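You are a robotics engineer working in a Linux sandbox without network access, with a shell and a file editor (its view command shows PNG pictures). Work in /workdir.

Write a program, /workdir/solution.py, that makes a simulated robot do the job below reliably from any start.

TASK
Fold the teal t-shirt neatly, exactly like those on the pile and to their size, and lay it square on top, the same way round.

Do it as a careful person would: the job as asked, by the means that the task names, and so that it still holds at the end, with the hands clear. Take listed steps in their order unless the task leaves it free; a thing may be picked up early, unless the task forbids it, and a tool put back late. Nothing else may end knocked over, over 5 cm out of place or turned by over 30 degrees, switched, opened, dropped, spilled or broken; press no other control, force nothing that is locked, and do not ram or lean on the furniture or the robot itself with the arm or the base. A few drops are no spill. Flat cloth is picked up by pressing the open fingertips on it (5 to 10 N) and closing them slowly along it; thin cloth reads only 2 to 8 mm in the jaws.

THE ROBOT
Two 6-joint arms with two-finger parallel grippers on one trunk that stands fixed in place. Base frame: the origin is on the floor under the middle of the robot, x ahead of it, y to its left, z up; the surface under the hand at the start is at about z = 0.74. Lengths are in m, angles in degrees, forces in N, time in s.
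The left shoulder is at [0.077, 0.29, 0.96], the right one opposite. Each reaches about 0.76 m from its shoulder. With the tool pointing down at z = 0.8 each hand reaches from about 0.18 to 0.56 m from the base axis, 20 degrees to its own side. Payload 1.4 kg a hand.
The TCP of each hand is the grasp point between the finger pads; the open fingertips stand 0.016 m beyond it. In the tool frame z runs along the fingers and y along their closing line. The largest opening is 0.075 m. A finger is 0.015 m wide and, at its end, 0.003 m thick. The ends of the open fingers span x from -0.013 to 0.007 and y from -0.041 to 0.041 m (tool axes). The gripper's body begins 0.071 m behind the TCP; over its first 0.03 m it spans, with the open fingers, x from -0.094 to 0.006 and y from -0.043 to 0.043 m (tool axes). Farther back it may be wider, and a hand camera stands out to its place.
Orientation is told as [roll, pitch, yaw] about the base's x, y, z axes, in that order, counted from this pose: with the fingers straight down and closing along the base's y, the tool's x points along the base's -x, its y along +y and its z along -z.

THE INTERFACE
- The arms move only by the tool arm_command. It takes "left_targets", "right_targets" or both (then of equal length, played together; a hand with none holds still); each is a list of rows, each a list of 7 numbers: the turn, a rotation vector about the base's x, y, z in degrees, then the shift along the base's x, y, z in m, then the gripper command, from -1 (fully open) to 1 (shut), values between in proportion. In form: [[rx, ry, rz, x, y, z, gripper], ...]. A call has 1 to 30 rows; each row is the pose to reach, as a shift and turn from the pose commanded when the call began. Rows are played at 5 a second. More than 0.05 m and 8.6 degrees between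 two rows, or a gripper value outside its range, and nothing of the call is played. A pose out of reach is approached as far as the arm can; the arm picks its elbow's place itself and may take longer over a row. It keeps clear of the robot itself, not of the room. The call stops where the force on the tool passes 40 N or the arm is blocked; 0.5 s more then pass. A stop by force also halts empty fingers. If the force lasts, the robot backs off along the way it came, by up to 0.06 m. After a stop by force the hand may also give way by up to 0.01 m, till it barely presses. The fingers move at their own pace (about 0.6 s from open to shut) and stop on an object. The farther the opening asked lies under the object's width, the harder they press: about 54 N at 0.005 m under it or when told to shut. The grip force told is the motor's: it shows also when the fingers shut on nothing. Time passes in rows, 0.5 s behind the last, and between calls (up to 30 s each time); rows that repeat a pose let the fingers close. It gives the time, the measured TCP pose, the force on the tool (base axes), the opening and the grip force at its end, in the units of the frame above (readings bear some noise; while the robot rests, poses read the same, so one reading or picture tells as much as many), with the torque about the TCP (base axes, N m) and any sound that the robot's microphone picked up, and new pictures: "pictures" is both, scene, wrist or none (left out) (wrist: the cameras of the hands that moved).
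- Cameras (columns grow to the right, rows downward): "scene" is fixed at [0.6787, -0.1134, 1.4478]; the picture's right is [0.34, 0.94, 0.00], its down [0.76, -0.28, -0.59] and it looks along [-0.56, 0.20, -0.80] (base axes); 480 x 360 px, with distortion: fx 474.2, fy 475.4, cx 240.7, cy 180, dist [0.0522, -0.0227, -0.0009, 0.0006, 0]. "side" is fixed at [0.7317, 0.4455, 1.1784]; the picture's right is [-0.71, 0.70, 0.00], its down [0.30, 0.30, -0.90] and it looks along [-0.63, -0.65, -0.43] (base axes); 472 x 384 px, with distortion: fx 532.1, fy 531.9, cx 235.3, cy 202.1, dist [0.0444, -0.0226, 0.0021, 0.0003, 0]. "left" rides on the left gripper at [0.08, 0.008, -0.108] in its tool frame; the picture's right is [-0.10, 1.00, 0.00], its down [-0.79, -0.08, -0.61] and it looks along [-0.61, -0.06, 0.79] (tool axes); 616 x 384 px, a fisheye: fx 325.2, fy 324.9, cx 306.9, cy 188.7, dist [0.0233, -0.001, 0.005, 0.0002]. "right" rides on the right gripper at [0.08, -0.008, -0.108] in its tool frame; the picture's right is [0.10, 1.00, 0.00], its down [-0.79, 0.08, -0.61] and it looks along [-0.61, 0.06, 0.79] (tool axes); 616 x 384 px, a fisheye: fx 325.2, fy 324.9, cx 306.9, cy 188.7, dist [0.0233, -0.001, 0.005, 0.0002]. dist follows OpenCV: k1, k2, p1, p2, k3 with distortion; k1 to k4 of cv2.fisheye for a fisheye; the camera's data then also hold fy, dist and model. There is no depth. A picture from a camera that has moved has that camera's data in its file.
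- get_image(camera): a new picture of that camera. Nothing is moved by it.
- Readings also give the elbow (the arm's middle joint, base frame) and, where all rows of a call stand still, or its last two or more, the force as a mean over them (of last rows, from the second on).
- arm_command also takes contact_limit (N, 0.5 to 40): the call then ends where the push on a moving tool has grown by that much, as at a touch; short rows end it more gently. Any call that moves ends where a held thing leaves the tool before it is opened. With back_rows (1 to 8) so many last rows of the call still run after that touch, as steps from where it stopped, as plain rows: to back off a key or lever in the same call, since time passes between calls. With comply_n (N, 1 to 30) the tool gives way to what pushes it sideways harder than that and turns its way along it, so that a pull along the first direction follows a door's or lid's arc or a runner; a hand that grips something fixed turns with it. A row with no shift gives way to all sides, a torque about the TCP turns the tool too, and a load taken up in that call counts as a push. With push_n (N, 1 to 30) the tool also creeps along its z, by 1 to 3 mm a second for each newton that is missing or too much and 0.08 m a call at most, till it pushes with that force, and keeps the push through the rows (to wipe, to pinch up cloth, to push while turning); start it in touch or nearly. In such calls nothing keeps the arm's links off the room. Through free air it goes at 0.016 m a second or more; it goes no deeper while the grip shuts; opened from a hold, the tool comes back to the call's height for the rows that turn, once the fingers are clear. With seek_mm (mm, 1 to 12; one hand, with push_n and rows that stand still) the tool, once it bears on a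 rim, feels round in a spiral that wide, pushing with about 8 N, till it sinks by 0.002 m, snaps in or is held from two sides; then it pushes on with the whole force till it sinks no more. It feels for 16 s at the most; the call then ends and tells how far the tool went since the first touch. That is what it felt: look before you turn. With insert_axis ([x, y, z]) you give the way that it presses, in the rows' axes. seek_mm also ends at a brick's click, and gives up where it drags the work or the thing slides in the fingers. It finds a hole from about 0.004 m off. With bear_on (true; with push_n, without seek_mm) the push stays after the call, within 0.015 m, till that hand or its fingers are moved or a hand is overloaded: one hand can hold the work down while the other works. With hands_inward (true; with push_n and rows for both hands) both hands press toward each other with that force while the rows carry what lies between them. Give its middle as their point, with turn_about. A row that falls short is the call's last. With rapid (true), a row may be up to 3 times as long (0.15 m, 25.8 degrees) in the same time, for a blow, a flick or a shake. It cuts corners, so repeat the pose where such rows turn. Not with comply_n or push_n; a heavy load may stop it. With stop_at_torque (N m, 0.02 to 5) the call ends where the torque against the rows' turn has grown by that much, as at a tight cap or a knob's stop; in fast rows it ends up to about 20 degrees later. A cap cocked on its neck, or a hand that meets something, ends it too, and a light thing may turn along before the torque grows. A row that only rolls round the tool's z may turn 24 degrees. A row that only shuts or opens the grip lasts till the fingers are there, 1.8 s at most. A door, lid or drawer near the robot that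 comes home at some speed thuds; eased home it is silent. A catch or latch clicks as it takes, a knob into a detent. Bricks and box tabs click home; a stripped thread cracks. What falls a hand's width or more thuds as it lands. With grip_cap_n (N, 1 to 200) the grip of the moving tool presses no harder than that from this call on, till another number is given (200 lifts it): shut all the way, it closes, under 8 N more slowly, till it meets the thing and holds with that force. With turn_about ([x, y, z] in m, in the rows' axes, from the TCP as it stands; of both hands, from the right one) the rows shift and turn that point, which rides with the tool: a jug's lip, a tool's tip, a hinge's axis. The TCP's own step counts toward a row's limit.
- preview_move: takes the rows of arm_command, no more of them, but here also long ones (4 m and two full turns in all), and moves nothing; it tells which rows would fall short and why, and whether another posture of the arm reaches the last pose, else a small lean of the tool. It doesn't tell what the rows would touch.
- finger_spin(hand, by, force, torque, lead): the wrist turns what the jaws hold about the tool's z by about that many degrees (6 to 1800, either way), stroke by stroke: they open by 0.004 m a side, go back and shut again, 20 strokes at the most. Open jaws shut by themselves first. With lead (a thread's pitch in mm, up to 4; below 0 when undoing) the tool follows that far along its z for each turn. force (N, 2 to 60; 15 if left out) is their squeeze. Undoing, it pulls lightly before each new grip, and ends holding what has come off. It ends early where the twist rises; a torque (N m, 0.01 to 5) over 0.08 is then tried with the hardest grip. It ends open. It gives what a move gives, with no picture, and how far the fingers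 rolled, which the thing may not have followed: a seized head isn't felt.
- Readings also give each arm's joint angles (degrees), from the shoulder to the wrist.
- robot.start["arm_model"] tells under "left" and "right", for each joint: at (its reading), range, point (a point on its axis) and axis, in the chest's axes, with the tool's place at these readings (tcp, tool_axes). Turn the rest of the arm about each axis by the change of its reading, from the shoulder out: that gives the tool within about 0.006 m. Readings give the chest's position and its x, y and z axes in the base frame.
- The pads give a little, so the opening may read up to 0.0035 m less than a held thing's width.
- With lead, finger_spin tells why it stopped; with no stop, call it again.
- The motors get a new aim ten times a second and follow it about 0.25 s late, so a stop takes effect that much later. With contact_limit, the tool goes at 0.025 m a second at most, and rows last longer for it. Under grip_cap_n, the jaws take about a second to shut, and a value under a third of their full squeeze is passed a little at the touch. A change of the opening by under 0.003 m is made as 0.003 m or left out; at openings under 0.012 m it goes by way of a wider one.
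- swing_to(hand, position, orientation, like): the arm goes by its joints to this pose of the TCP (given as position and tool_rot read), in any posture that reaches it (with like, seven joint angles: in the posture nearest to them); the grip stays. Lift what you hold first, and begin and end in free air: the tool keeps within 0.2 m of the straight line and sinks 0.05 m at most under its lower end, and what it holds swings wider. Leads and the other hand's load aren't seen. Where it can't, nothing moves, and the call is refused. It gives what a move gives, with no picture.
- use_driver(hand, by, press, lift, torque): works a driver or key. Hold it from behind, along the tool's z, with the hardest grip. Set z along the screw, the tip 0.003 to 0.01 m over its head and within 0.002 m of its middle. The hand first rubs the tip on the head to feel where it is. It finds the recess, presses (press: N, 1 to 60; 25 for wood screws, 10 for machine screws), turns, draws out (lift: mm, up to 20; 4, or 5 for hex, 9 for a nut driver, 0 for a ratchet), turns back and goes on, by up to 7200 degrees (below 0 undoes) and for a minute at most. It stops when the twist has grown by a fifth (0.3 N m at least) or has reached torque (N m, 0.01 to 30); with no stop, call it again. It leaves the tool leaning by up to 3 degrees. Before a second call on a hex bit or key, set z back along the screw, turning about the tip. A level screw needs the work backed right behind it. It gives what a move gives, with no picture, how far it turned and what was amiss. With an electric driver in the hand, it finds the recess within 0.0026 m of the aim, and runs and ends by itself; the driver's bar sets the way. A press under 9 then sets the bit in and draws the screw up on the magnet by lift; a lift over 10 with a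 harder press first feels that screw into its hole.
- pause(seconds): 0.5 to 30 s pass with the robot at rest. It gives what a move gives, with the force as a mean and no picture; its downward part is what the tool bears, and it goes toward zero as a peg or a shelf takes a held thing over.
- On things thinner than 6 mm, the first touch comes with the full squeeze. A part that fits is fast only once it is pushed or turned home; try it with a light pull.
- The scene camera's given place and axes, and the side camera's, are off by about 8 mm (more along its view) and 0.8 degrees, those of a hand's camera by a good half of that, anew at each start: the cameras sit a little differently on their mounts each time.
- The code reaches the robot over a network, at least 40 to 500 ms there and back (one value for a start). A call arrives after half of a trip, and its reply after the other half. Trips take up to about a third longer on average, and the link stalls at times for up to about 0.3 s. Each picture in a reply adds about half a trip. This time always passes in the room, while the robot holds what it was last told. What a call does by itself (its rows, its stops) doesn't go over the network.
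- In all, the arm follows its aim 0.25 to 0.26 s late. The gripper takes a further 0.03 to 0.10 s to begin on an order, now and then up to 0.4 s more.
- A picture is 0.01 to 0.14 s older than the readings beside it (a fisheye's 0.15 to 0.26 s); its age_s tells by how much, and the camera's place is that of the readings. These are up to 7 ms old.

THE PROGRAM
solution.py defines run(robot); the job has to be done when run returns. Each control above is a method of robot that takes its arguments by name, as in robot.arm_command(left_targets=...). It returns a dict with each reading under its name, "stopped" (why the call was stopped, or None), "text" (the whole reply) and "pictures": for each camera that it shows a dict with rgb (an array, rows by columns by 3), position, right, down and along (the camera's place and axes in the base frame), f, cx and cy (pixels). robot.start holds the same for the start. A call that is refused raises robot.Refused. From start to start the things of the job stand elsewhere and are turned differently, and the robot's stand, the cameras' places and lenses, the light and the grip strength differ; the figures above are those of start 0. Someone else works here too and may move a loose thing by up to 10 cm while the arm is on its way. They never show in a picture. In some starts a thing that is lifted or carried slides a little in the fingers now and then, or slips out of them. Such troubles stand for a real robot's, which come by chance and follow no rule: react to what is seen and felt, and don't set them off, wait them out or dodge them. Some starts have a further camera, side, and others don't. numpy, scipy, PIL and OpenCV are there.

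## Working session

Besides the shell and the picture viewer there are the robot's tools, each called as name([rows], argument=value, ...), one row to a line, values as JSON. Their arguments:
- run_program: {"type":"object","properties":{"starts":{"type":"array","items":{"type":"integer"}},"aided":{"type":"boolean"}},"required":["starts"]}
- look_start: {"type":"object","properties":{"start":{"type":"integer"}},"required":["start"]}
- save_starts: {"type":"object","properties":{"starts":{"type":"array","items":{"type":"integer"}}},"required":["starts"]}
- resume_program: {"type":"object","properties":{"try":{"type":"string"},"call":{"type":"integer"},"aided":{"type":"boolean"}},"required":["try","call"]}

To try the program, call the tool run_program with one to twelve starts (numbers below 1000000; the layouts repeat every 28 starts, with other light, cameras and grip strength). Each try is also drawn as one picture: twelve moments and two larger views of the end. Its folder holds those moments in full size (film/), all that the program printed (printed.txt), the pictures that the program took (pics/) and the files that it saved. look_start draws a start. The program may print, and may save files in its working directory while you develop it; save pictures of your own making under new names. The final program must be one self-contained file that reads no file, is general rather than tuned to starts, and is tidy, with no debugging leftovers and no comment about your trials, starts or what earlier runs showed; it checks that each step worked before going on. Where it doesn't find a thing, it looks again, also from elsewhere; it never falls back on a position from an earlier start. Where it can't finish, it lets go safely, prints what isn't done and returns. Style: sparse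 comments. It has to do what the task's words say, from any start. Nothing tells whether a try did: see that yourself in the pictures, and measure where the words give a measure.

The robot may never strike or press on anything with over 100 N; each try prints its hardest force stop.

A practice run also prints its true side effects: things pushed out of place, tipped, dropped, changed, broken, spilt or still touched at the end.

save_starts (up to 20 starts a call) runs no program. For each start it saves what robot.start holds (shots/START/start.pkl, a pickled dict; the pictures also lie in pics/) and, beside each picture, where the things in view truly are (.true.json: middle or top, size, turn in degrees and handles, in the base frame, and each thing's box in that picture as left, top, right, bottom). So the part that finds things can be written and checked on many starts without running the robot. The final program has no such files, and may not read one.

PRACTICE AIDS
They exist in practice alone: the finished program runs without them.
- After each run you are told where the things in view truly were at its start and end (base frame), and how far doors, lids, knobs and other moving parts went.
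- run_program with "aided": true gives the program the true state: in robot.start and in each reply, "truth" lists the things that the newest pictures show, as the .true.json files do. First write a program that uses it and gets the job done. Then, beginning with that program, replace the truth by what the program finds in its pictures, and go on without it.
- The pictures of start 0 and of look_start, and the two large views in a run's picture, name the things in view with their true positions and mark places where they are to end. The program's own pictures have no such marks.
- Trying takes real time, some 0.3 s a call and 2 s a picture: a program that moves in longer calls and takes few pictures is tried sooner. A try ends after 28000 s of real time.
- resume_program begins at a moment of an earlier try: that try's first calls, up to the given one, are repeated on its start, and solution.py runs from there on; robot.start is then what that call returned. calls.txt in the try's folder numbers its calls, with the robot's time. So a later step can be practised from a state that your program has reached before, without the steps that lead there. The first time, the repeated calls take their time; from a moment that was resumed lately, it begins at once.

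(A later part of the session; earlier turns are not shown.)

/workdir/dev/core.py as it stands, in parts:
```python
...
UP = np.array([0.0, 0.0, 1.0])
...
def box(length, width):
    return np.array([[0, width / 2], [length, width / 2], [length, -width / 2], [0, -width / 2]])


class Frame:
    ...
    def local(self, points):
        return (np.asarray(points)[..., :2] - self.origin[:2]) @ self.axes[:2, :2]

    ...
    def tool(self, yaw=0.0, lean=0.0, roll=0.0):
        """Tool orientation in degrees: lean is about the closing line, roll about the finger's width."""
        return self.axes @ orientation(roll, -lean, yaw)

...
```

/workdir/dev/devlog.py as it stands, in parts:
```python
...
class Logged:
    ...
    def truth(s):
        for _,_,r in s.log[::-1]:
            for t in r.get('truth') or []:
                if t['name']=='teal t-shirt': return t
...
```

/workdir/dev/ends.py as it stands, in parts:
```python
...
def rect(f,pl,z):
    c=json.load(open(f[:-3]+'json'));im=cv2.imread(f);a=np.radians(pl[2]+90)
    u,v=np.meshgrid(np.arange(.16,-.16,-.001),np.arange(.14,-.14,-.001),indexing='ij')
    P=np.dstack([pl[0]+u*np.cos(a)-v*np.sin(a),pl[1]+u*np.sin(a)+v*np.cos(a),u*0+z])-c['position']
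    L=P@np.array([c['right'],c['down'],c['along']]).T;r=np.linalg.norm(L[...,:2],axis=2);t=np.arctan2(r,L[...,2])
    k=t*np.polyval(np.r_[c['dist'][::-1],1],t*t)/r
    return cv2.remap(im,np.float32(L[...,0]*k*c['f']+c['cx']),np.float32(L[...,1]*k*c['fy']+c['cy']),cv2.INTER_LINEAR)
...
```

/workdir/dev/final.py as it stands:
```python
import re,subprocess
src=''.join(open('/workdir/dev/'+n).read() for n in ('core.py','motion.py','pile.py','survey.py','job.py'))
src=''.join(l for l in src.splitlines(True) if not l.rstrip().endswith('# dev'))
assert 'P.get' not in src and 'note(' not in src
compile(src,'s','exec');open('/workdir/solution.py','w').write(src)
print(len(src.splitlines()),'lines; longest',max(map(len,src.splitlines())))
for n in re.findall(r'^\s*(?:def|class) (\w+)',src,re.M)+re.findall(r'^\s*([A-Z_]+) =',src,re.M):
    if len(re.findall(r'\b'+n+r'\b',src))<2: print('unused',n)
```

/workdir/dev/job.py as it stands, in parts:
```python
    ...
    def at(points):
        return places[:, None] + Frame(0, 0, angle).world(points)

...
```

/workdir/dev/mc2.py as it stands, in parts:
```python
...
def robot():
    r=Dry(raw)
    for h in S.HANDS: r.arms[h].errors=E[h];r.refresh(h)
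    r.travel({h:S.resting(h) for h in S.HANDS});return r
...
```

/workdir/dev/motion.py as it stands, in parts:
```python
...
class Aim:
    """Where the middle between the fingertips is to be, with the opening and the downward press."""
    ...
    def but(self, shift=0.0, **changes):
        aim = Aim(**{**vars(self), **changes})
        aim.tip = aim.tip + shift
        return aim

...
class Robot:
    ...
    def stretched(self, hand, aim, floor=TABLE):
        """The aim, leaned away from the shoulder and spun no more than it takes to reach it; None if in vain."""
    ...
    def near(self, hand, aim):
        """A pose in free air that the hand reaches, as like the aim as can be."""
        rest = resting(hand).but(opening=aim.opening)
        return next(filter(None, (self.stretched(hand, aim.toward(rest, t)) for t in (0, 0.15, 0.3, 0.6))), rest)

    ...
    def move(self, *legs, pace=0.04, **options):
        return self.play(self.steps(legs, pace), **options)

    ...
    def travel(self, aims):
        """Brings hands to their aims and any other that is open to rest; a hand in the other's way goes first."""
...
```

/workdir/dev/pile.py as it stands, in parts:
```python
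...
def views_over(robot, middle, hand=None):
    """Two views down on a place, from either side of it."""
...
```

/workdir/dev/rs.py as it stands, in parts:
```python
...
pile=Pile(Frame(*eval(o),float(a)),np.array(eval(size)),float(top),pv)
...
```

View /tmp/g.png

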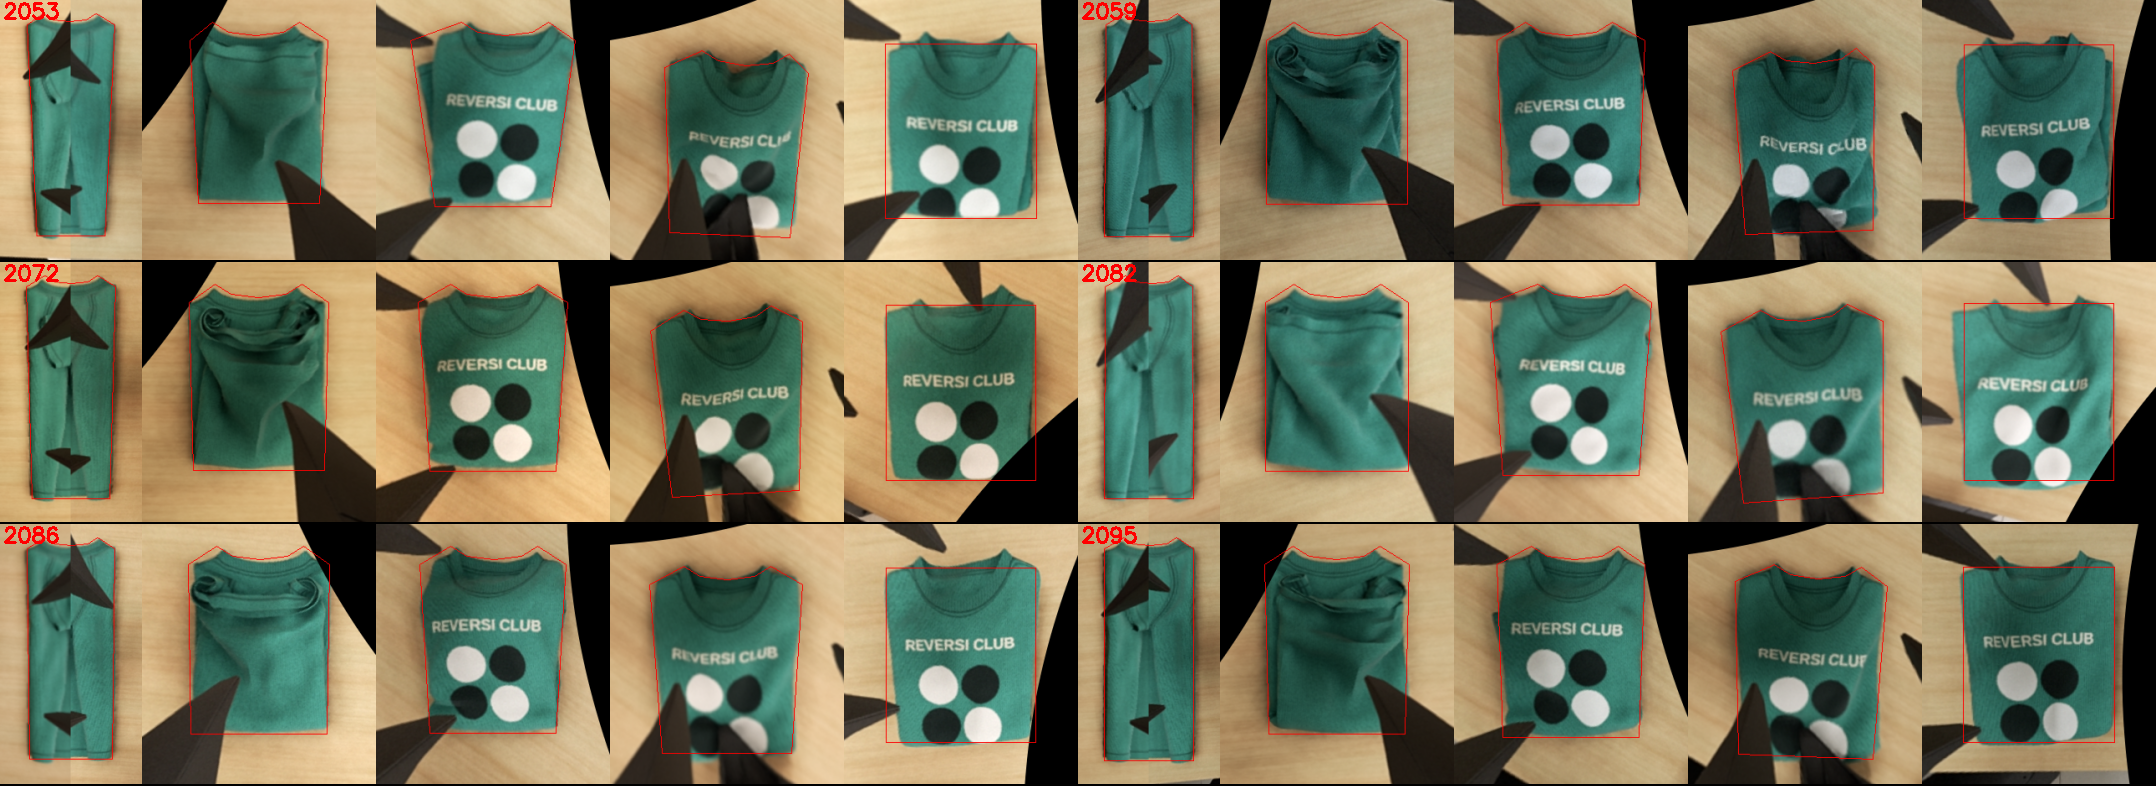

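```bash
cd /workdir/runs; for d in 0[4-6]*_start*; do [ -f $d/trace.txt ] && grep -q DRIFT $d/trace.txt && echo "$d $(grep -m1 tilts $d/trace.txt | cut -c8-40) $(grep -m1 DRIFT $d/trace.txt | cut -c8-)"; done | cut -c1-140; grep -h "aside =" 04[0-9]_start*/solution.py 05[0-9]_start*/solution.py | sort | uniq -c
```

```text
040_start11  90 [60, 60, 55, 45, 40, 35]  [-8.  0.] -2.4 [215.  80.  85.  -9.] [215.  77.  87. -12.]
040_start16  -90 [60, 60, 55, 45, 40, 35]  [-13.  -5.] -4.5 [195.  87.  95. -20.] [195.  82.  96.  -0.]
040_start19  -90 [60, 60, 55, 45, 40, 35]  [-11.   2.] -3.8 [226.  82.  82.  -5.] [226.  72.  89.  -7.]
040_start2  90 [60, 60, 55, 45, 40, 35]  [-7. -4.] -0.7 [211.  87. 102.   5.] [211.  83.  94.  -0.]
040_start21  -90 [60, 60, 55, 45, 40, 35]  [-5.  1.] -5.0 [220.  80.  90.  -5.] [220.  79.  90.  -1.]
040_start22  -90 [60, 60, 55, 45, 40, 35]  [-5.  8.] -4.4 [233.  74.  87.   0.] [233.  71.  87.  -0.]
040_start24  90 [60, 60, 55, 45, 40, 35]  [-0.  8.] -4.7 [229.  79.  90. -11.] [229.  76.  89. -14.]
040_start25  -90 [60, 60, 55, 45, 40, 35]  [-6. -2.] 0.2 [216.  78.  96.   1.] [216.  74. 100.   1.]
040_start27  -90 [60, 60, 55, 45, 40, 35]  [-12.  -6.] 0.4 [220.  84.  86.  -5.] [220.  74.  89.  -2.]
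040_start3  90 [60, 60, 55, 45, 40, 35]  [-11.   4.] -10.5 [221.  90.  75.  11.] [221.  80.  80.  -1.]
040_start4  -90 [60, 60, 55, 45, 40, 35]  [-3. -4.] 1.7 [224.  81.  93. -12.] [224.  80.  88. -14.]
040_start6  -90 [60, 60, 55, 45, 40, 35]  [ 2. -6.] 0.7 [218.  85.  94. -10.] [218.  79.  92. -13.]
041_start0  -90 [60, 60, 55, 45, 40, 35]  [ -7. -11.] 3.5 [218.  81.  90.  -5.] [218.  79.  85.  -8.]
041_start1  90 [60, 60, 55, 45, 40, 35]  [-4.  0.] -5.6 [218.  80. 100.   6.] [218.  77. 100.   4.]
041_start10  -90 [60, 60, 55, 45, 40, 35]  [-2. -0.] 0.1 [234.  76.  93.   3.] [234.  70.  96.  -1.]
041_start12  -90 [60, 60, 55, 45, 40, 35]  [-7. -1.] 0.0 [220.  80.  93.  -3.] [220.  74.  92.   0.]
041_start13  -90 [60, 60, 55, 45, 40, 35]  [12. -6.] 2.7 [236.  75.  93. -11.] [236.  77.  91. -14.]
041_start14  -90 [60, 60, 55, 45, 40, 35]  [-4.  2.] -1.0 [222.  85.  85.  -8.] [222.  75.  92.  -8.]
041_start17  -90 [60, 60, 55, 45, 40, 35]  [-5.  1.] 1.2 [216.  76.  96.  -8.] [216.  78.  92.  -7.]
041_start18  -90 [60, 60, 55, 45, 40, 35]  [ 2. -6.] 0.5 [216.  86.  91. -11.] [216.  83.  88. -10.]
041_start20  90 [60, 60, 55, 45, 40, 35]  [-10.   4.] -5.2 [225.  79.  97.  -4.] [225.  72. 100. -10.]
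041_start26  90 [60, 60, 55, 45, 40, 35]  [1. 8.] -6.1 [232.  85.  83.  -3.] [232.  75. 101. -14.]
041_start5  -90 [60, 60, 55, 45, 40, 35]  [-10.  -1.] 1.6 [223.  70.  91.   1.] [223.  72.  87.  -1.]
041_start8  90 [60, 60, 55, 45, 40, 35]  [-12.  -5.] 1.4 [217.  78.  80.   3.] [217.  69.  86.  -1.]
042_start0  -90 [60, 60, 55, 45, 40, 35]  [-12.  -3.] -0.9 [212.  85. 100.  -6.] [212.  83.  91.   1.]
042_start1  90 [60, 60, 55, 45, 40, 35]  [-6.  2.] -6.5 [217.  86. 101.  -2.] [217.  85.  98.  -0.]
042_start10  -90 [60, 60, 55, 45, 40, 35]  [5. 2.] -2.0 [226.  85.  99. -10.] [226.  79. 101.  -5.]
042_start12  -90 [60, 60, 55, 45, 40, 35]  [3. 6.] -4.5 [229.  78.  95.  -9.] [229.  83.  88.  -3.]
042_start13  -90 [60, 60, 55, 45, 40, 35]  [  5. -10.] 4.2 [227.  87.  95. -13.] [227.  79.  96. -14.]
042_start14  -90 [60, 60, 55, 45, 40, 35]  [-5. -2.] 2.0 [220.  85.  89.  -2.] [220.  76.  89.  -1.]
042_start17  -90 [60, 60, 55, 45, 40, 35]  [ 2. -5.] 1.8 [215.  87.  93. -10.] [215.  80.  93.  -8.]
042_start18  -90 [60, 60, 55, 45, 40, 35]  [-2. -2.] -3.0 [212.  86.  97. -24.] [212.  86.  93.  -9.]
042_start20  90 [60, 60, 55, 45, 40, 35]  [-6.  2.] -7.0 [226.  86.  96.  -0.] [226.  83.  95.  -0.]
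042_start26  90 [60, 60, 55, 45, 40, 35]  [-16.   9.] -5.9 [225.  77.  93.  -5.] [225.  80.  92.  -2.]
042_start5  -90 [60, 60, 55, 45, 40, 35]  [-8.  4.] -6.8 [218.  85.  97. -12.] [218.  79.  99.   1.]
042_start8  90 [60, 60, 55, 45, 40, 35]  [-12.  -8.] 1.1 [223.  85.  84.   3.] [223.  74.  86.   1.]
043_start11  90 [60, 60, 55, 45, 40, 35]  [-4. -5.] -4.1 [222.  83.  98.  -4.] [222.  82.  98.  -1.]
043_start15  -90 [60, 60, 55, 45, 40, 35]  [-10.  -3.] -1.1 [226.  80. 106.  -4.] [226.  76. 104.  -1.]
043_start16  -90 [60, 60, 55, 45, 40, 35]  [-10.  -4.] 2.2 [214.  87. 103. -14.] [214.  81. 104. -12.]
043_start19  -90 [60, 60, 55, 45, 40, 35]  [-6. -8.] 3.3 [220.  78.  93. -15.] [220.  81.  86. -14.]
043_start2  90 [60, 60, 55, 45, 40, 35]  [-0. 16.] -5.0 [223.  79. 127.  10.] [223.  83.  99.   1.]
043_start22  -90 [60, 60, 55, 45, 40, 35]  [-2. -0.] -0.9 [235.  80.  81.  -6.] [235.  71.  90. -14.]
043_start24  90 [60, 60, 55, 45, 40, 35]  [-7. -3.] -2.6 [220.  78.  86.  -3.] [220.  71.  86.  -4.]
043_start3  90 [60, 60, 55, 45, 40, 35]  [ 1. -4.] -3.4 [217.  84.  76. -12.] [217.  75.  91. -14.]
043_start4  -90 [60, 60, 55, 45, 40, 35]  [-13.   2.] -1.5 [212.  93.  98.   7.] [212.  84.  98.   6.]
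043_start6  -90 [60, 60, 55, 45, 40, 35]  [-7.  1.] -1.4 [227.  80.  90.  -8.] [227.  77.  91.  -7.]
043_start7  90 [60, 60, 55, 45, 40, 35]  [-6. -4.] -5.4 [228.  80.  86.  -3.] [228.  77.  86.  -5.]
043_start9  90 [60, 60, 55, 45, 40, 35]  [-6. -1.] -3.3 [224.  75.  96.   2.] [224.  70.  98.   1.]
045_start1  90 [60, 60, 55, 45, 40, 35]  [-10.  -3.] -1.7 [221.  76.  98.  -1.] [221.  75.  99.  -2.]
045_start11  90 [60, 60, 55, 45, 40, 35]  [-15.   7.] -7.4 [222.  83.  84.  -7.] [222.  75.  97. -11.]
045_start15  -90 [60, 60, 55, 45, 40, 35]  [-3. -4.] 3.6 [217.  78.  95.  -9.] [217.  77.  91. -10.]
045_start16  -90 [60, 60, 55, 45, 40, 35]  [-4. -0.] -1.6 [226.  84.  97. -16.] [226.  80. 100. -13.]
045_start18  -90 [60, 60, 55, 45, 40, 35]  [ 4. -9.] 0.2 [218.  81.  94. -19.] [218.  82.  94. -12.]
045_start2  90 [60, 60, 55, 45, 40, 35]  [-16.   2.] -2.1 [223.  79.  89.   3.] [223.  73.  90.   2.]
045_start21  -90 [60, 60, 55, 45, 40, 35]  [-10.  -1.] 1.5 [222.  85.  93.  -9.] [222.  77.  98.  -8.]
045_start22  -90 [60, 60, 55, 45, 40, 35]  [-1.  4.] -4.8 [225.  79.  90. -10.] [225.  73.  90.  -5.]
045_start25  -90 [60, 60, 55, 45, 40, 35]  [-0. -7.] 1.6 [222.  84.  90. -16.] [222.  79.  99. -14.]
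045_start3  90 [60, 60, 55, 45, 40, 35]  [-11. -10.] 1.6 [215.  85.  80.  -5.] [215.  84.  85.  -4.]
045_start4  -90 [60, 60, 55, 45, 40, 35]  [-9. -3.] 0.4 [224.  78.  90.  -4.] [224.  75.  89.  -0.]
045_start8  90 [60, 60, 55, 45, 40, 35]  [ 2. -0.] -0.9 [232.  81.  83. -12.] [232.  74.  82. -14.]
047_start0  -90 [60, 60, 55, 45, 40, 35]  [-4. -1.] 0.6 [223.  76.  95. -12.] [223.  78.  88.  -5.]
047_start11  90 [60, 60, 55, 45, 40, 35]  [ 4. -7.] -2.8 [227.  84.  96. -17.] [227.  82.  98. -14.]
047_start13  -90 [60, 60, 55, 45, 40, 35]  [ 2. -4.] 3.9 [236.  72.  89.  -4.] [236.  72.  92. -10.]
047_start15  -90 [60, 60, 55, 45, 40, 35]  [  2. -11.] 1.5 [225.  81.  94. -14.] [225.  80.  96. -13.]
047_start18  -90 [60, 60, 55, 45, 40, 35]  [  2. -10.] 2.2 [218.  82.  93.  -5.] [218.  78.  93.  -5.]
047_start19  -90 [60, 60, 55, 45, 40, 35]  [-5. -6.] -0.1 [226.  79.  85.  -6.] [226.  73.  85.  -6.]
047_start2  90 [60, 60, 55, 45, 40, 35]  [-10.  -7.] 0.2 [225.  78.  87.   8.] [225.  75.  86.   1.]
047_start22  -90 [60, 60, 55, 45, 40, 35]  [-11.   4.] -0.8 [225.  81.  89. -10.] [225.  73. 100. -14.]
047_start25  -90 [60, 60, 55, 45, 40, 35]  [-11.  -2.] 0.8 [213.  86.  86.   3.] [213.  84.  88.   1.]
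047_start3  90 [60, 60, 55, 45, 40, 35]  [-8.  3.] -7.9 [216.  78.  83.   6.] [216.  74.  89.  -1.]
047_start8  90 [60, 60, 55, 45, 40, 35]  [-7. -9.] -0.6 [224.  84.  82.  -1.] [224.  79.  92.  -0.]
047_start9  90 [60, 60, 55, 45, 40, 35]  [-1. -3.] 0.9 [231.  73.  84. -15.] [231.  71.  97. -14.]
048_start0  -90 [60, 60, 55, 45, 40, 35]  [-11. -10.] 2.0 [213.  80.  85.  -2.] [213.  78.  87.  -1.]
048_start11  90 [60, 60, 55, 45, 40, 35]  [-8. -4.] -1.0 [215.  83.  90. -11.] [215.  78.  96. -14.]
048_start13  -90 [60, 60, 55, 45, 40, 35]  [  2. -12.] 4.7 [224.  76.  88.  -5.] [224.  78.  89. -14.]
048_start15  -90 [60, 60, 55, 45, 40, 35]  [-8. -0.] 0.8 [227.  75.  93.  -0.] [227.  73.  95.   4.]
048_start18  -90 [60, 60, 55, 45, 40, 35]  [ -6. -10.] 2.0 [210.  83.  95.  -7.] [210.  82.  92.  -3.]
048_start19  -90 [60, 60, 55, 45, 40, 35]  [-6.  1.] 1.1 [229.  77.  88.  -5.] [229.  72.  96. -14.]
048_start2  90 [60, 60, 55, 45, 40, 35]  [-9. -2.] 0.1 [215.  85.  87.  15.] [215.  75.  89.   0.]
048_start22  -90 [60, 60, 55, 45, 40, 35]  [-15.   4.] -1.1 [218.  71.  96.  -5.] [218.  74.  91.   2.]
048_start25  -90 [60, 60, 55, 45, 40, 35]  [ 0. -6.] 2.8 [212.  77.  92. -11.] [212.  80.  94.  -7.]
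048_start3  90 [60, 60, 55, 45, 40, 35]  [-7. -5.] -1.0 [209.  90.  87.  -3.] [209.  81.  87.  -1.]
048_start8  90 [60, 60, 55, 45, 40, 35]  [-7. -9.] -0.1 [227.  79.  85.  -5.] [227.  77.  87.   7.]
048_start9  90 [60, 60, 55, 45, 40, 35]  [-10.  -7.] -1.1 [219.  81.  82. -15.] [219.  70.  94. -14.]
049_start1  90 [60, 60, 55, 45, 40, 35]  [-15.   3.] -6.3 [215.  79.  96.   3.] [215.  77. 100.   1.]
049_start11  90 [60, 60, 55, 45, 40, 35]  [-7.  7.] -8.6 [221.  78.  88.  -7.] [221.  78.  88. -12.]
049_start16  -90 [60, 60, 55, 45, 40, 35]  [-17.   3.] -1.6 [204.  85. 103. -17.] [204.  81. 104. -14.]
049_start19  -90 [60, 60, 55, 45, 40, 35]  [-4. -6.] 2.7 [230.  76.  82.  -1.] [230.  70.  83.   0.]
049_start22  -90 [60, 60, 55, 45, 40, 35]  [-5.  8.] -4.5 [218.  85.  86.   0.] [218.  78.  92.   1.]
049_start23  -90 [60, 60, 55, 45, 40, 35]  [-10.  -7.] 0.4 [219.  77.  94.  -6.] [219.  78.  92.  -4.]
049_start24  90 [60, 60, 55, 45, 40, 35]  [-10.   7.] -7.3 [224.  75.  86.  -9.] [224.  74.  92. -14.]
049_start26  90 [60, 60, 55, 45, 40, 35]  [-9. -6.] 3.5 [216.  82.  93.  -3.] [216.  82.  93.  -2.]
049_start27  -90 [60, 60, 55, 45, 40, 35]  [-11.  -8.] 2.0 [211.  79.  88. -13.] [211.  72.  87.  -2.]
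049_start3  90 [60, 60, 55, 45, 40, 35]  [-5. -6.] 2.4 [229.  76.  88.  -5.] [229.  80.  87. -14.]
049_start8  90 [60, 60, 55, 45, 40, 35]  [-12.   9.] -8.2 [234.  75.  85.  -8.] [234.  76.  82. -10.]
049_start9  90 [60, 60, 55, 45, 40, 35]  [-12.  -5.] -2.1 [220.  79.  89.  16.] [220.  70.  94.   2.]
050_start11  90 [60, 60, 55, 45, 40, 35]  [-1.  1.] -5.1 [224.  81.  91. -13.] [224.  80.  95. -14.]
050_start13  -90 [60, 60, 55, 45, 40, 35]  [ -4. -13.] 6.1 [230.  73.  90.  -0.] [230.  75.  89.  -1.]
050_start15  -90 [60, 60, 55, 45, 40, 35]  [ -5. -11.] 2.5 [223.  86.  93.  -2.] [223.  83.  92.  -2.]
050_start16  -90 [60, 60, 55, 45, 40, 35]  [-8.  4.] -2.5 [216.  81.  96. -15.] [216.  82.  97.  -5.]
050_start18  -90 [60, 60, 55, 45, 40, 35]  [ 6. -5.] -3.0 [221.  88.  97. -11.] [221.  82. 101. -13.]
050_start19  -90 [60, 60, 55, 45, 40, 35]  [-11.  -9.] 2.4 [219.  75.  85.  -0.] [219.  78.  89.  -1.]
050_start2  90 [60, 60, 55, 45, 40, 35]  [-11.   3.] -4.3 [226.  79.  87.   3.] [226.  78.  89.   2.]
050_start22  -90 [60, 60, 55, 45, 40, 35]  [-7.  2.] -0.5 [228.  79.  96.  -3.] [228.  75.  99. -14.]
050_start25  -90 [60, 60, 55, 45, 40, 35]  [-10. -10.] 2.9 [217.  82.  91.  -3.] [217.  79.  92.   0.]
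050_start3  90 [60, 60, 55, 45, 40, 35]  [-10.  -2.] -6.5 [211.  88.  89.  -4.] [211.  84.  86.   2.]
050_start8  90 [60, 60, 55, 45, 40, 35]  [ -7. -15.] 2.9 [214.  84.  88.  -5.] [214.  83.  84.   0.]
050_start9  90 [60, 60, 55, 45, 40, 35]  [-10.  -5.] -0.6 [222.  69.  95.  -3.] [222.  69.  95.  -2.]
053_start2020  -90 [60, 60, 55, 45, 40, 35]  [ 0. -2.] -3.3 [220.  83. 101.  -8.] [220.  83.  99.  -0.]
053_start2021  -90 [60, 60, 55, 45, 40, 35]  [-12.   6.] 0.2 [220.  73.  78.   5.] [220.  72.  80.   4.]
053_start2032  -90 [60, 60, 55, 45, 40, 35]  [-13.  -3.] -3.6 [214.  80.  86.   1.] [214.  77.  86.   4.]
053_start2039  -90 [60, 60, 55, 45, 40, 35]  [-9. -7.] 0.7 [216.  85.  94.  -6.] [216.  79.  93.  -5.]
054_start11  90 [60, 60, 55, 45, 40, 35]  [-8. -0.] -4.3 [222.  76.  95.  -5.] [222.  77.  93.  -5.]
054_start16  -90 [60, 60, 55, 45, 40, 35]  [-6. -1.] 3.7 [218.  79.  95.  -7.] [218.  76.  94. -11.]
054_start2  90 [60, 60, 55, 45, 40, 35]  [-10.  -3.] 1.2 [224.  77.  90.   2.] [224.  77.  92.   1.]
054_start2018  90 [60, 60, 55, 45, 40, 35]  [-8. -2.] -1.7 [219.  79.  93.   6.] [219.  77.  91.   0.]
054_start2020  -90 [60, 60, 55, 45, 40, 35]  [-4.  5.] -1.9 [227.  83.  97. -12.] [227.  82.  93. -12.]
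054_start2027  90 [60, 60, 55, 45, 40, 35]  [-11.  -3.] -2.1 [217.  78.  88.   0.] [217.  72.  87.  -3.]
054_start2032  -90 [60, 60, 55, 45, 40, 35]  [-2. -3.] 0.8 [217.  82. 102.  -4.] [217.  80. 100.   2.]
054_start30  90 [60, 60, 55, 45, 40, 35]  [-7.  5.] -4.3 [211.  77.  91.  27.] [211.  80.  94.  13.]
054_start39  90 [60, 60, 55, 45, 40, 35]  [-9.  3.] -4.7 [223.  79.  87.  -5.] [223.  73.  94.  -3.]
061_start0  -90 [60, 60, 55, 45, 40, 35]  [-7.  0.] -4.8 [221.  76.  92.  -4.] [221.  78.  95.  -4.]
061_start13  -90 [60, 60, 55, 45, 40, 35]  [-4. -4.] 2.6 [229.  78. 100. -11.] [229.  75. 104.  -7.]
061_start16  -90 [60, 60, 55, 45, 40, 35]  [-7. -2.] -2.2 [218.  82.  91.  -4.] [218.  75.  94.  -9.]
061_start19  -90 [60, 60, 55, 45, 40, 35]  [ -4. -12.] 2.9 [225.  74.  93.  -5.] [225.  78.  87.  -5.]
061_start2  90 [60, 60, 55, 45, 40, 35]  [-15.  -2.] -2.1 [222.  80.  89.   3.] [222.  78.  93.  -1.]
061_start21  -90 [60, 60, 55, 45, 40, 35]  [-7. -2.] -0.9 [217.  80.  91. -10.] [217.  77. 100. -14.]
061_start24  90 [60, 60, 55, 45, 40, 35]  [-10.  -8.] 0.6 [212.  82.  93.  -2.] [212.  80.  94.  -0.]
061_start25  -90 [60, 60, 55, 45, 40, 35]  [ 1. -4.] 1.8 [227.  85.  86.  -5.] [227.  78.  84. -14.]
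061_start27  -90 [60, 60, 55, 45, 40, 35]  [-9. -1.] -5.2 [221.  84.  91. -10.] [221.  75.  91.  -7.]
061_start5  -90 [60, 60, 55, 45, 40, 35]  [-9. -8.] 0.9 [219.  83.  97.  -9.] [219.  81.  94. -14.]
061_start6  -90 [60, 60, 55, 45, 40, 35]  [-5. -6.] 2.4 [215.  77.  96. -15.] [215.  74.  90. -14.]
061_start9  90 [60, 60, 55, 45, 40, 35]  [-10.  -2.] -1.8 [221.  66.  89.   1.] [221.  66.  87.  -0.]
067_start2072  -90 [60, 60, 55, 45, 40, 35]  [-10.  -5.] 3.2 [229.  78.  99. -22.] [230.  74. 100. -14.]
067_start2082  -90 [60, 60, 55, 45, 40, 30]  [ -0. -11.] 4.3 [224.  86.  96.   1.] [224.  78.  94.   1.]
067_start2086  -90 [60, 60, 55, 45, 40, 35]  [-1. -4.] 1.3 [225.  77.  87. -11.] [225.  74.  89. -14.]
068_start2053  90 [60, 60, 55, 45, 40, 35]  [-11.  -4.] -2.4 [224.  72.  86. -10.] [224.  70.  99. -14.]
068_start2059  -90 [60, 60, 55, 45, 40, 35]  [-7. -5.] 2.0 [226.  77.  85. -13.] [226.  81.  88.   2.]
068_start2072  -90 [60, 60, 55, 45, 40, 35]  [ -7. -11.] 3.2 [221.  76.  91.  -2.] [221.  76.  90.  -1.]
068_start2082  -90 [60, 60, 55, 45, 40, 35]  [-11. -10.] 3.8 [216.  84.  97.  -4.] [216.  82.  97. -13.]
068_start2086  -90 [60, 60, 55, 45, 40, 35]  [-3.  0.] 0.2 [220.  77.  91.  -2.] [220.  76.  88.  -2.]
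068_start2095  -90 [60, 60, 55, 45, 40, 35]  [-7. -1.] -1.9 [215.  81.  91.  -7.] [215.  82.  89.  -4.]
    125     aside = -np.sign(yaw) * 0.008  # the fingers widen to one side of their tips
     70     aside = -np.sign(yaw) * P.get("gx", 0.008)  # the fingers widen to one side of their tips
```

```bash
cd /workdir/dev; tail -16 ../runs/068_start2059/trace.txt | cut -c1-120; tail -8 ../runs/068_start2059/calls.txt; grep -c . ../runs/068_start2059/calls.txt; grep -n "^#" ../runs/068_start2059/trace.txt | tail -1 | cut -c1-60
```

```text
#92 arm_command t=259.7 wall 19  | r n15 [0.316, -0.325, 0.878] F[0, 0, -2] w75.1 g0
#93 arm_command t=263.1 wall 23  | r n14 [0.322, -0.383, 0.876] F[0, 1, -2] w75.1 g0
#94 arm_command t=265.9 wall 2  | r n11 [0.392, -0.365, 1.021] F[-4, 0, -3] w75.1 g0
#95 arm_command t=267.0 wall 2  | r n2 [0.392, -0.364, 1.022] F[0, 0, -2] w75.1 g0
#96 arm_command t=272.5 wall 4  | r n24 [0.395, -0.33, 1.03] F[-2, 1, 0] w75.1 g0
#97 arm_command t=273.5 wall 2  | r n2 [0.395, -0.33, 1.03] F[0, 0, 0] w75.1 g0
> LOOK 0.92 print 7 c [-8  3] neck [100  10] sh [-77  95] fold [-80  73] hem [ 23 -24] top 0.837
> shift -7 [ 0.009 -0.029]
#98 arm_command t=277.8 wall 5  | r n15 [0.305, -0.498, 1.066] F[1, 0, -1] w75.1 g0
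#99 arm_command t=281.2 wall 5  | l n14 [0.411, -0.093, 0.888] F[1, 0, 0] w75.1 g0
#100 get_image t=None wall 1 
      ! taken
> PILEF [0.2855926164981246, -0.35609805647202364] 0.06417639952500534 [0.20694758782682118, 0.17992215625947117] 0.796
> PILE err [-10.  -3.] 0.7 [207. 180.] 0.796
> TRUE end top 0.837 c [-8, 3] neck [100, 10] cor [[-83, -80], [97, -77], [79, 95], [-112, 73]] own [[100, 23], [113, -2
> CHECK 0.92 0.036 [-2. -0.] 4.0 0.011
93 263.1 s arm_command
94 265.9 s arm_command
95 267.0 s arm_command
96 272.5 s arm_command
97 273.5 s arm_command
98 277.8 s arm_command
99 281.2 s arm_command
100 281.3 s get_image
100
143:#100 get_image t=None wall 1 
```

```bash
cd /workdir/dev; cat > x2.py <<'E'
def gauge(robot,pile,name):
    views=views_over(robot,pile.middle+0.02*UP);t=RAW[0].truth()
    L=lambda p:(pile.frame.local(np.array(p))*1e3).round().astype(int).tolist()
    SHOTS[name]=np.hstack([rect(v,pile.frame,pile.top+0.025,-0.05,0.26,0.14,0.001,[box(*pile.size)]) for v in views])
    print(name,'true c',L(t['centre']),'neck',L(t['neck']),'cor',L(t['corners']),'top',t['top_z'],t['lies_open'])
def spread(robot,pile,hand,u,v,yaw,a,b,press):
    aim=robot.stretched(hand,Aim(pile.frame.at(u,v,pile.top+0.01),pile.frame.tool(yaw),a))
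    robot.travel({hand:robot.near(hand,aim.but(0.06*UP))})
    end=aim.but(opening=b)
    robot.move({hand:aim.but(0.025*UP)},{hand:aim.but(press=press),'rows':4},{'rows':2},{hand:end.but(press=press),'rows':4},{'rows':2},{hand:end.but(0.012*UP),'rows':3},{hand:robot.near(hand,end.but(0.06*UP))})
def trial(robot,pile):
    gauge(robot,pile,'0')
    for u in (0.1,0.05): spread(robot,pile,'right',u,-0.04,0,0.05,0.075,2)
    gauge(robot,pile,'1')
    for u in (0.1,0.05): spread(robot,pile,'right',u,0.04,0,0.05,0.075,2)
    gauge(robot,pile,'2')
E
python3 rs.py 068_start2059 93 x2.py
```

```text
left [-0.1 -0.3  0.   0.1  0.3 -0. ]
right [ 0.  -1.1  0.1  0.2 -0.3 -0.2]
```

resume_program(try="068_start2059", call=93, aided=true)

```text
start 2059: the program ran to its end; ended at 327 s after 20 calls; force stops 0; side effects: none; picture: runs/069_start2059/film.png
truly, at the start (base frame, m): teal t-shirt middle [0.476, 0.077, 0.742], its own corners (two of the hem, then the upper outer ends) [[0.213, -0.033, 0.742], [0.288, 0.292, 0.742], [0.645, 0.297, 0.743], [0.531, -0.194, 0.743]], the middle of its top edge [0.674, 0.032, 0.742], 100% lying open; folded teal t-shirt middle [0.399, -0.346, 0.792], turned -87.0 degrees; folded teal t-shirt middle [0.412, -0.344, 0.771], turned -86.0 degrees; folded teal t-shirt middle [0.406, -0.341, 0.75], turned -88.0 degrees
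truly, at the end (base frame, m): teal t-shirt middle [0.389, -0.339, 0.816], its own corners (two of the hem, then the upper outer ends) [[0.497, -0.318, 0.817], [0.51, -0.363, 0.814], [0.417, -0.328, 0.823], [0.433, -0.395, 0.81]], the middle of its top edge [0.496, -0.332, 0.821], 25% lying open; folded teal t-shirt middle [0.399, -0.346, 0.792], turned -87.0 degrees; folded teal t-shirt middle [0.412, -0.344, 0.771], turned -86.0 degrees; folded teal t-shirt middle [0.406, -0.341, 0.75], turned -88.0 degrees
0 true c [106, 6] neck [214, 11] cor [[30, -76], [210, -76], [194, 97], [2, 77]] top 0.837 0.24
1 true c [104, 11] neck [213, 12] cor [[27, -74], [204, -73], [196, 100], [2, 85]] top 0.838 0.25
2 true c [104, 10] neck [212, 11] cor [[26, -74], [205, -74], [189, 103], [2, 85]] top 0.837 0.25
```

```bash
cd /workdir/dev; python3 final.py; cp ../runs/069_start2059/sheet.png /tmp/g.png
```

```text
1263 lines; longest 146
unused run
```

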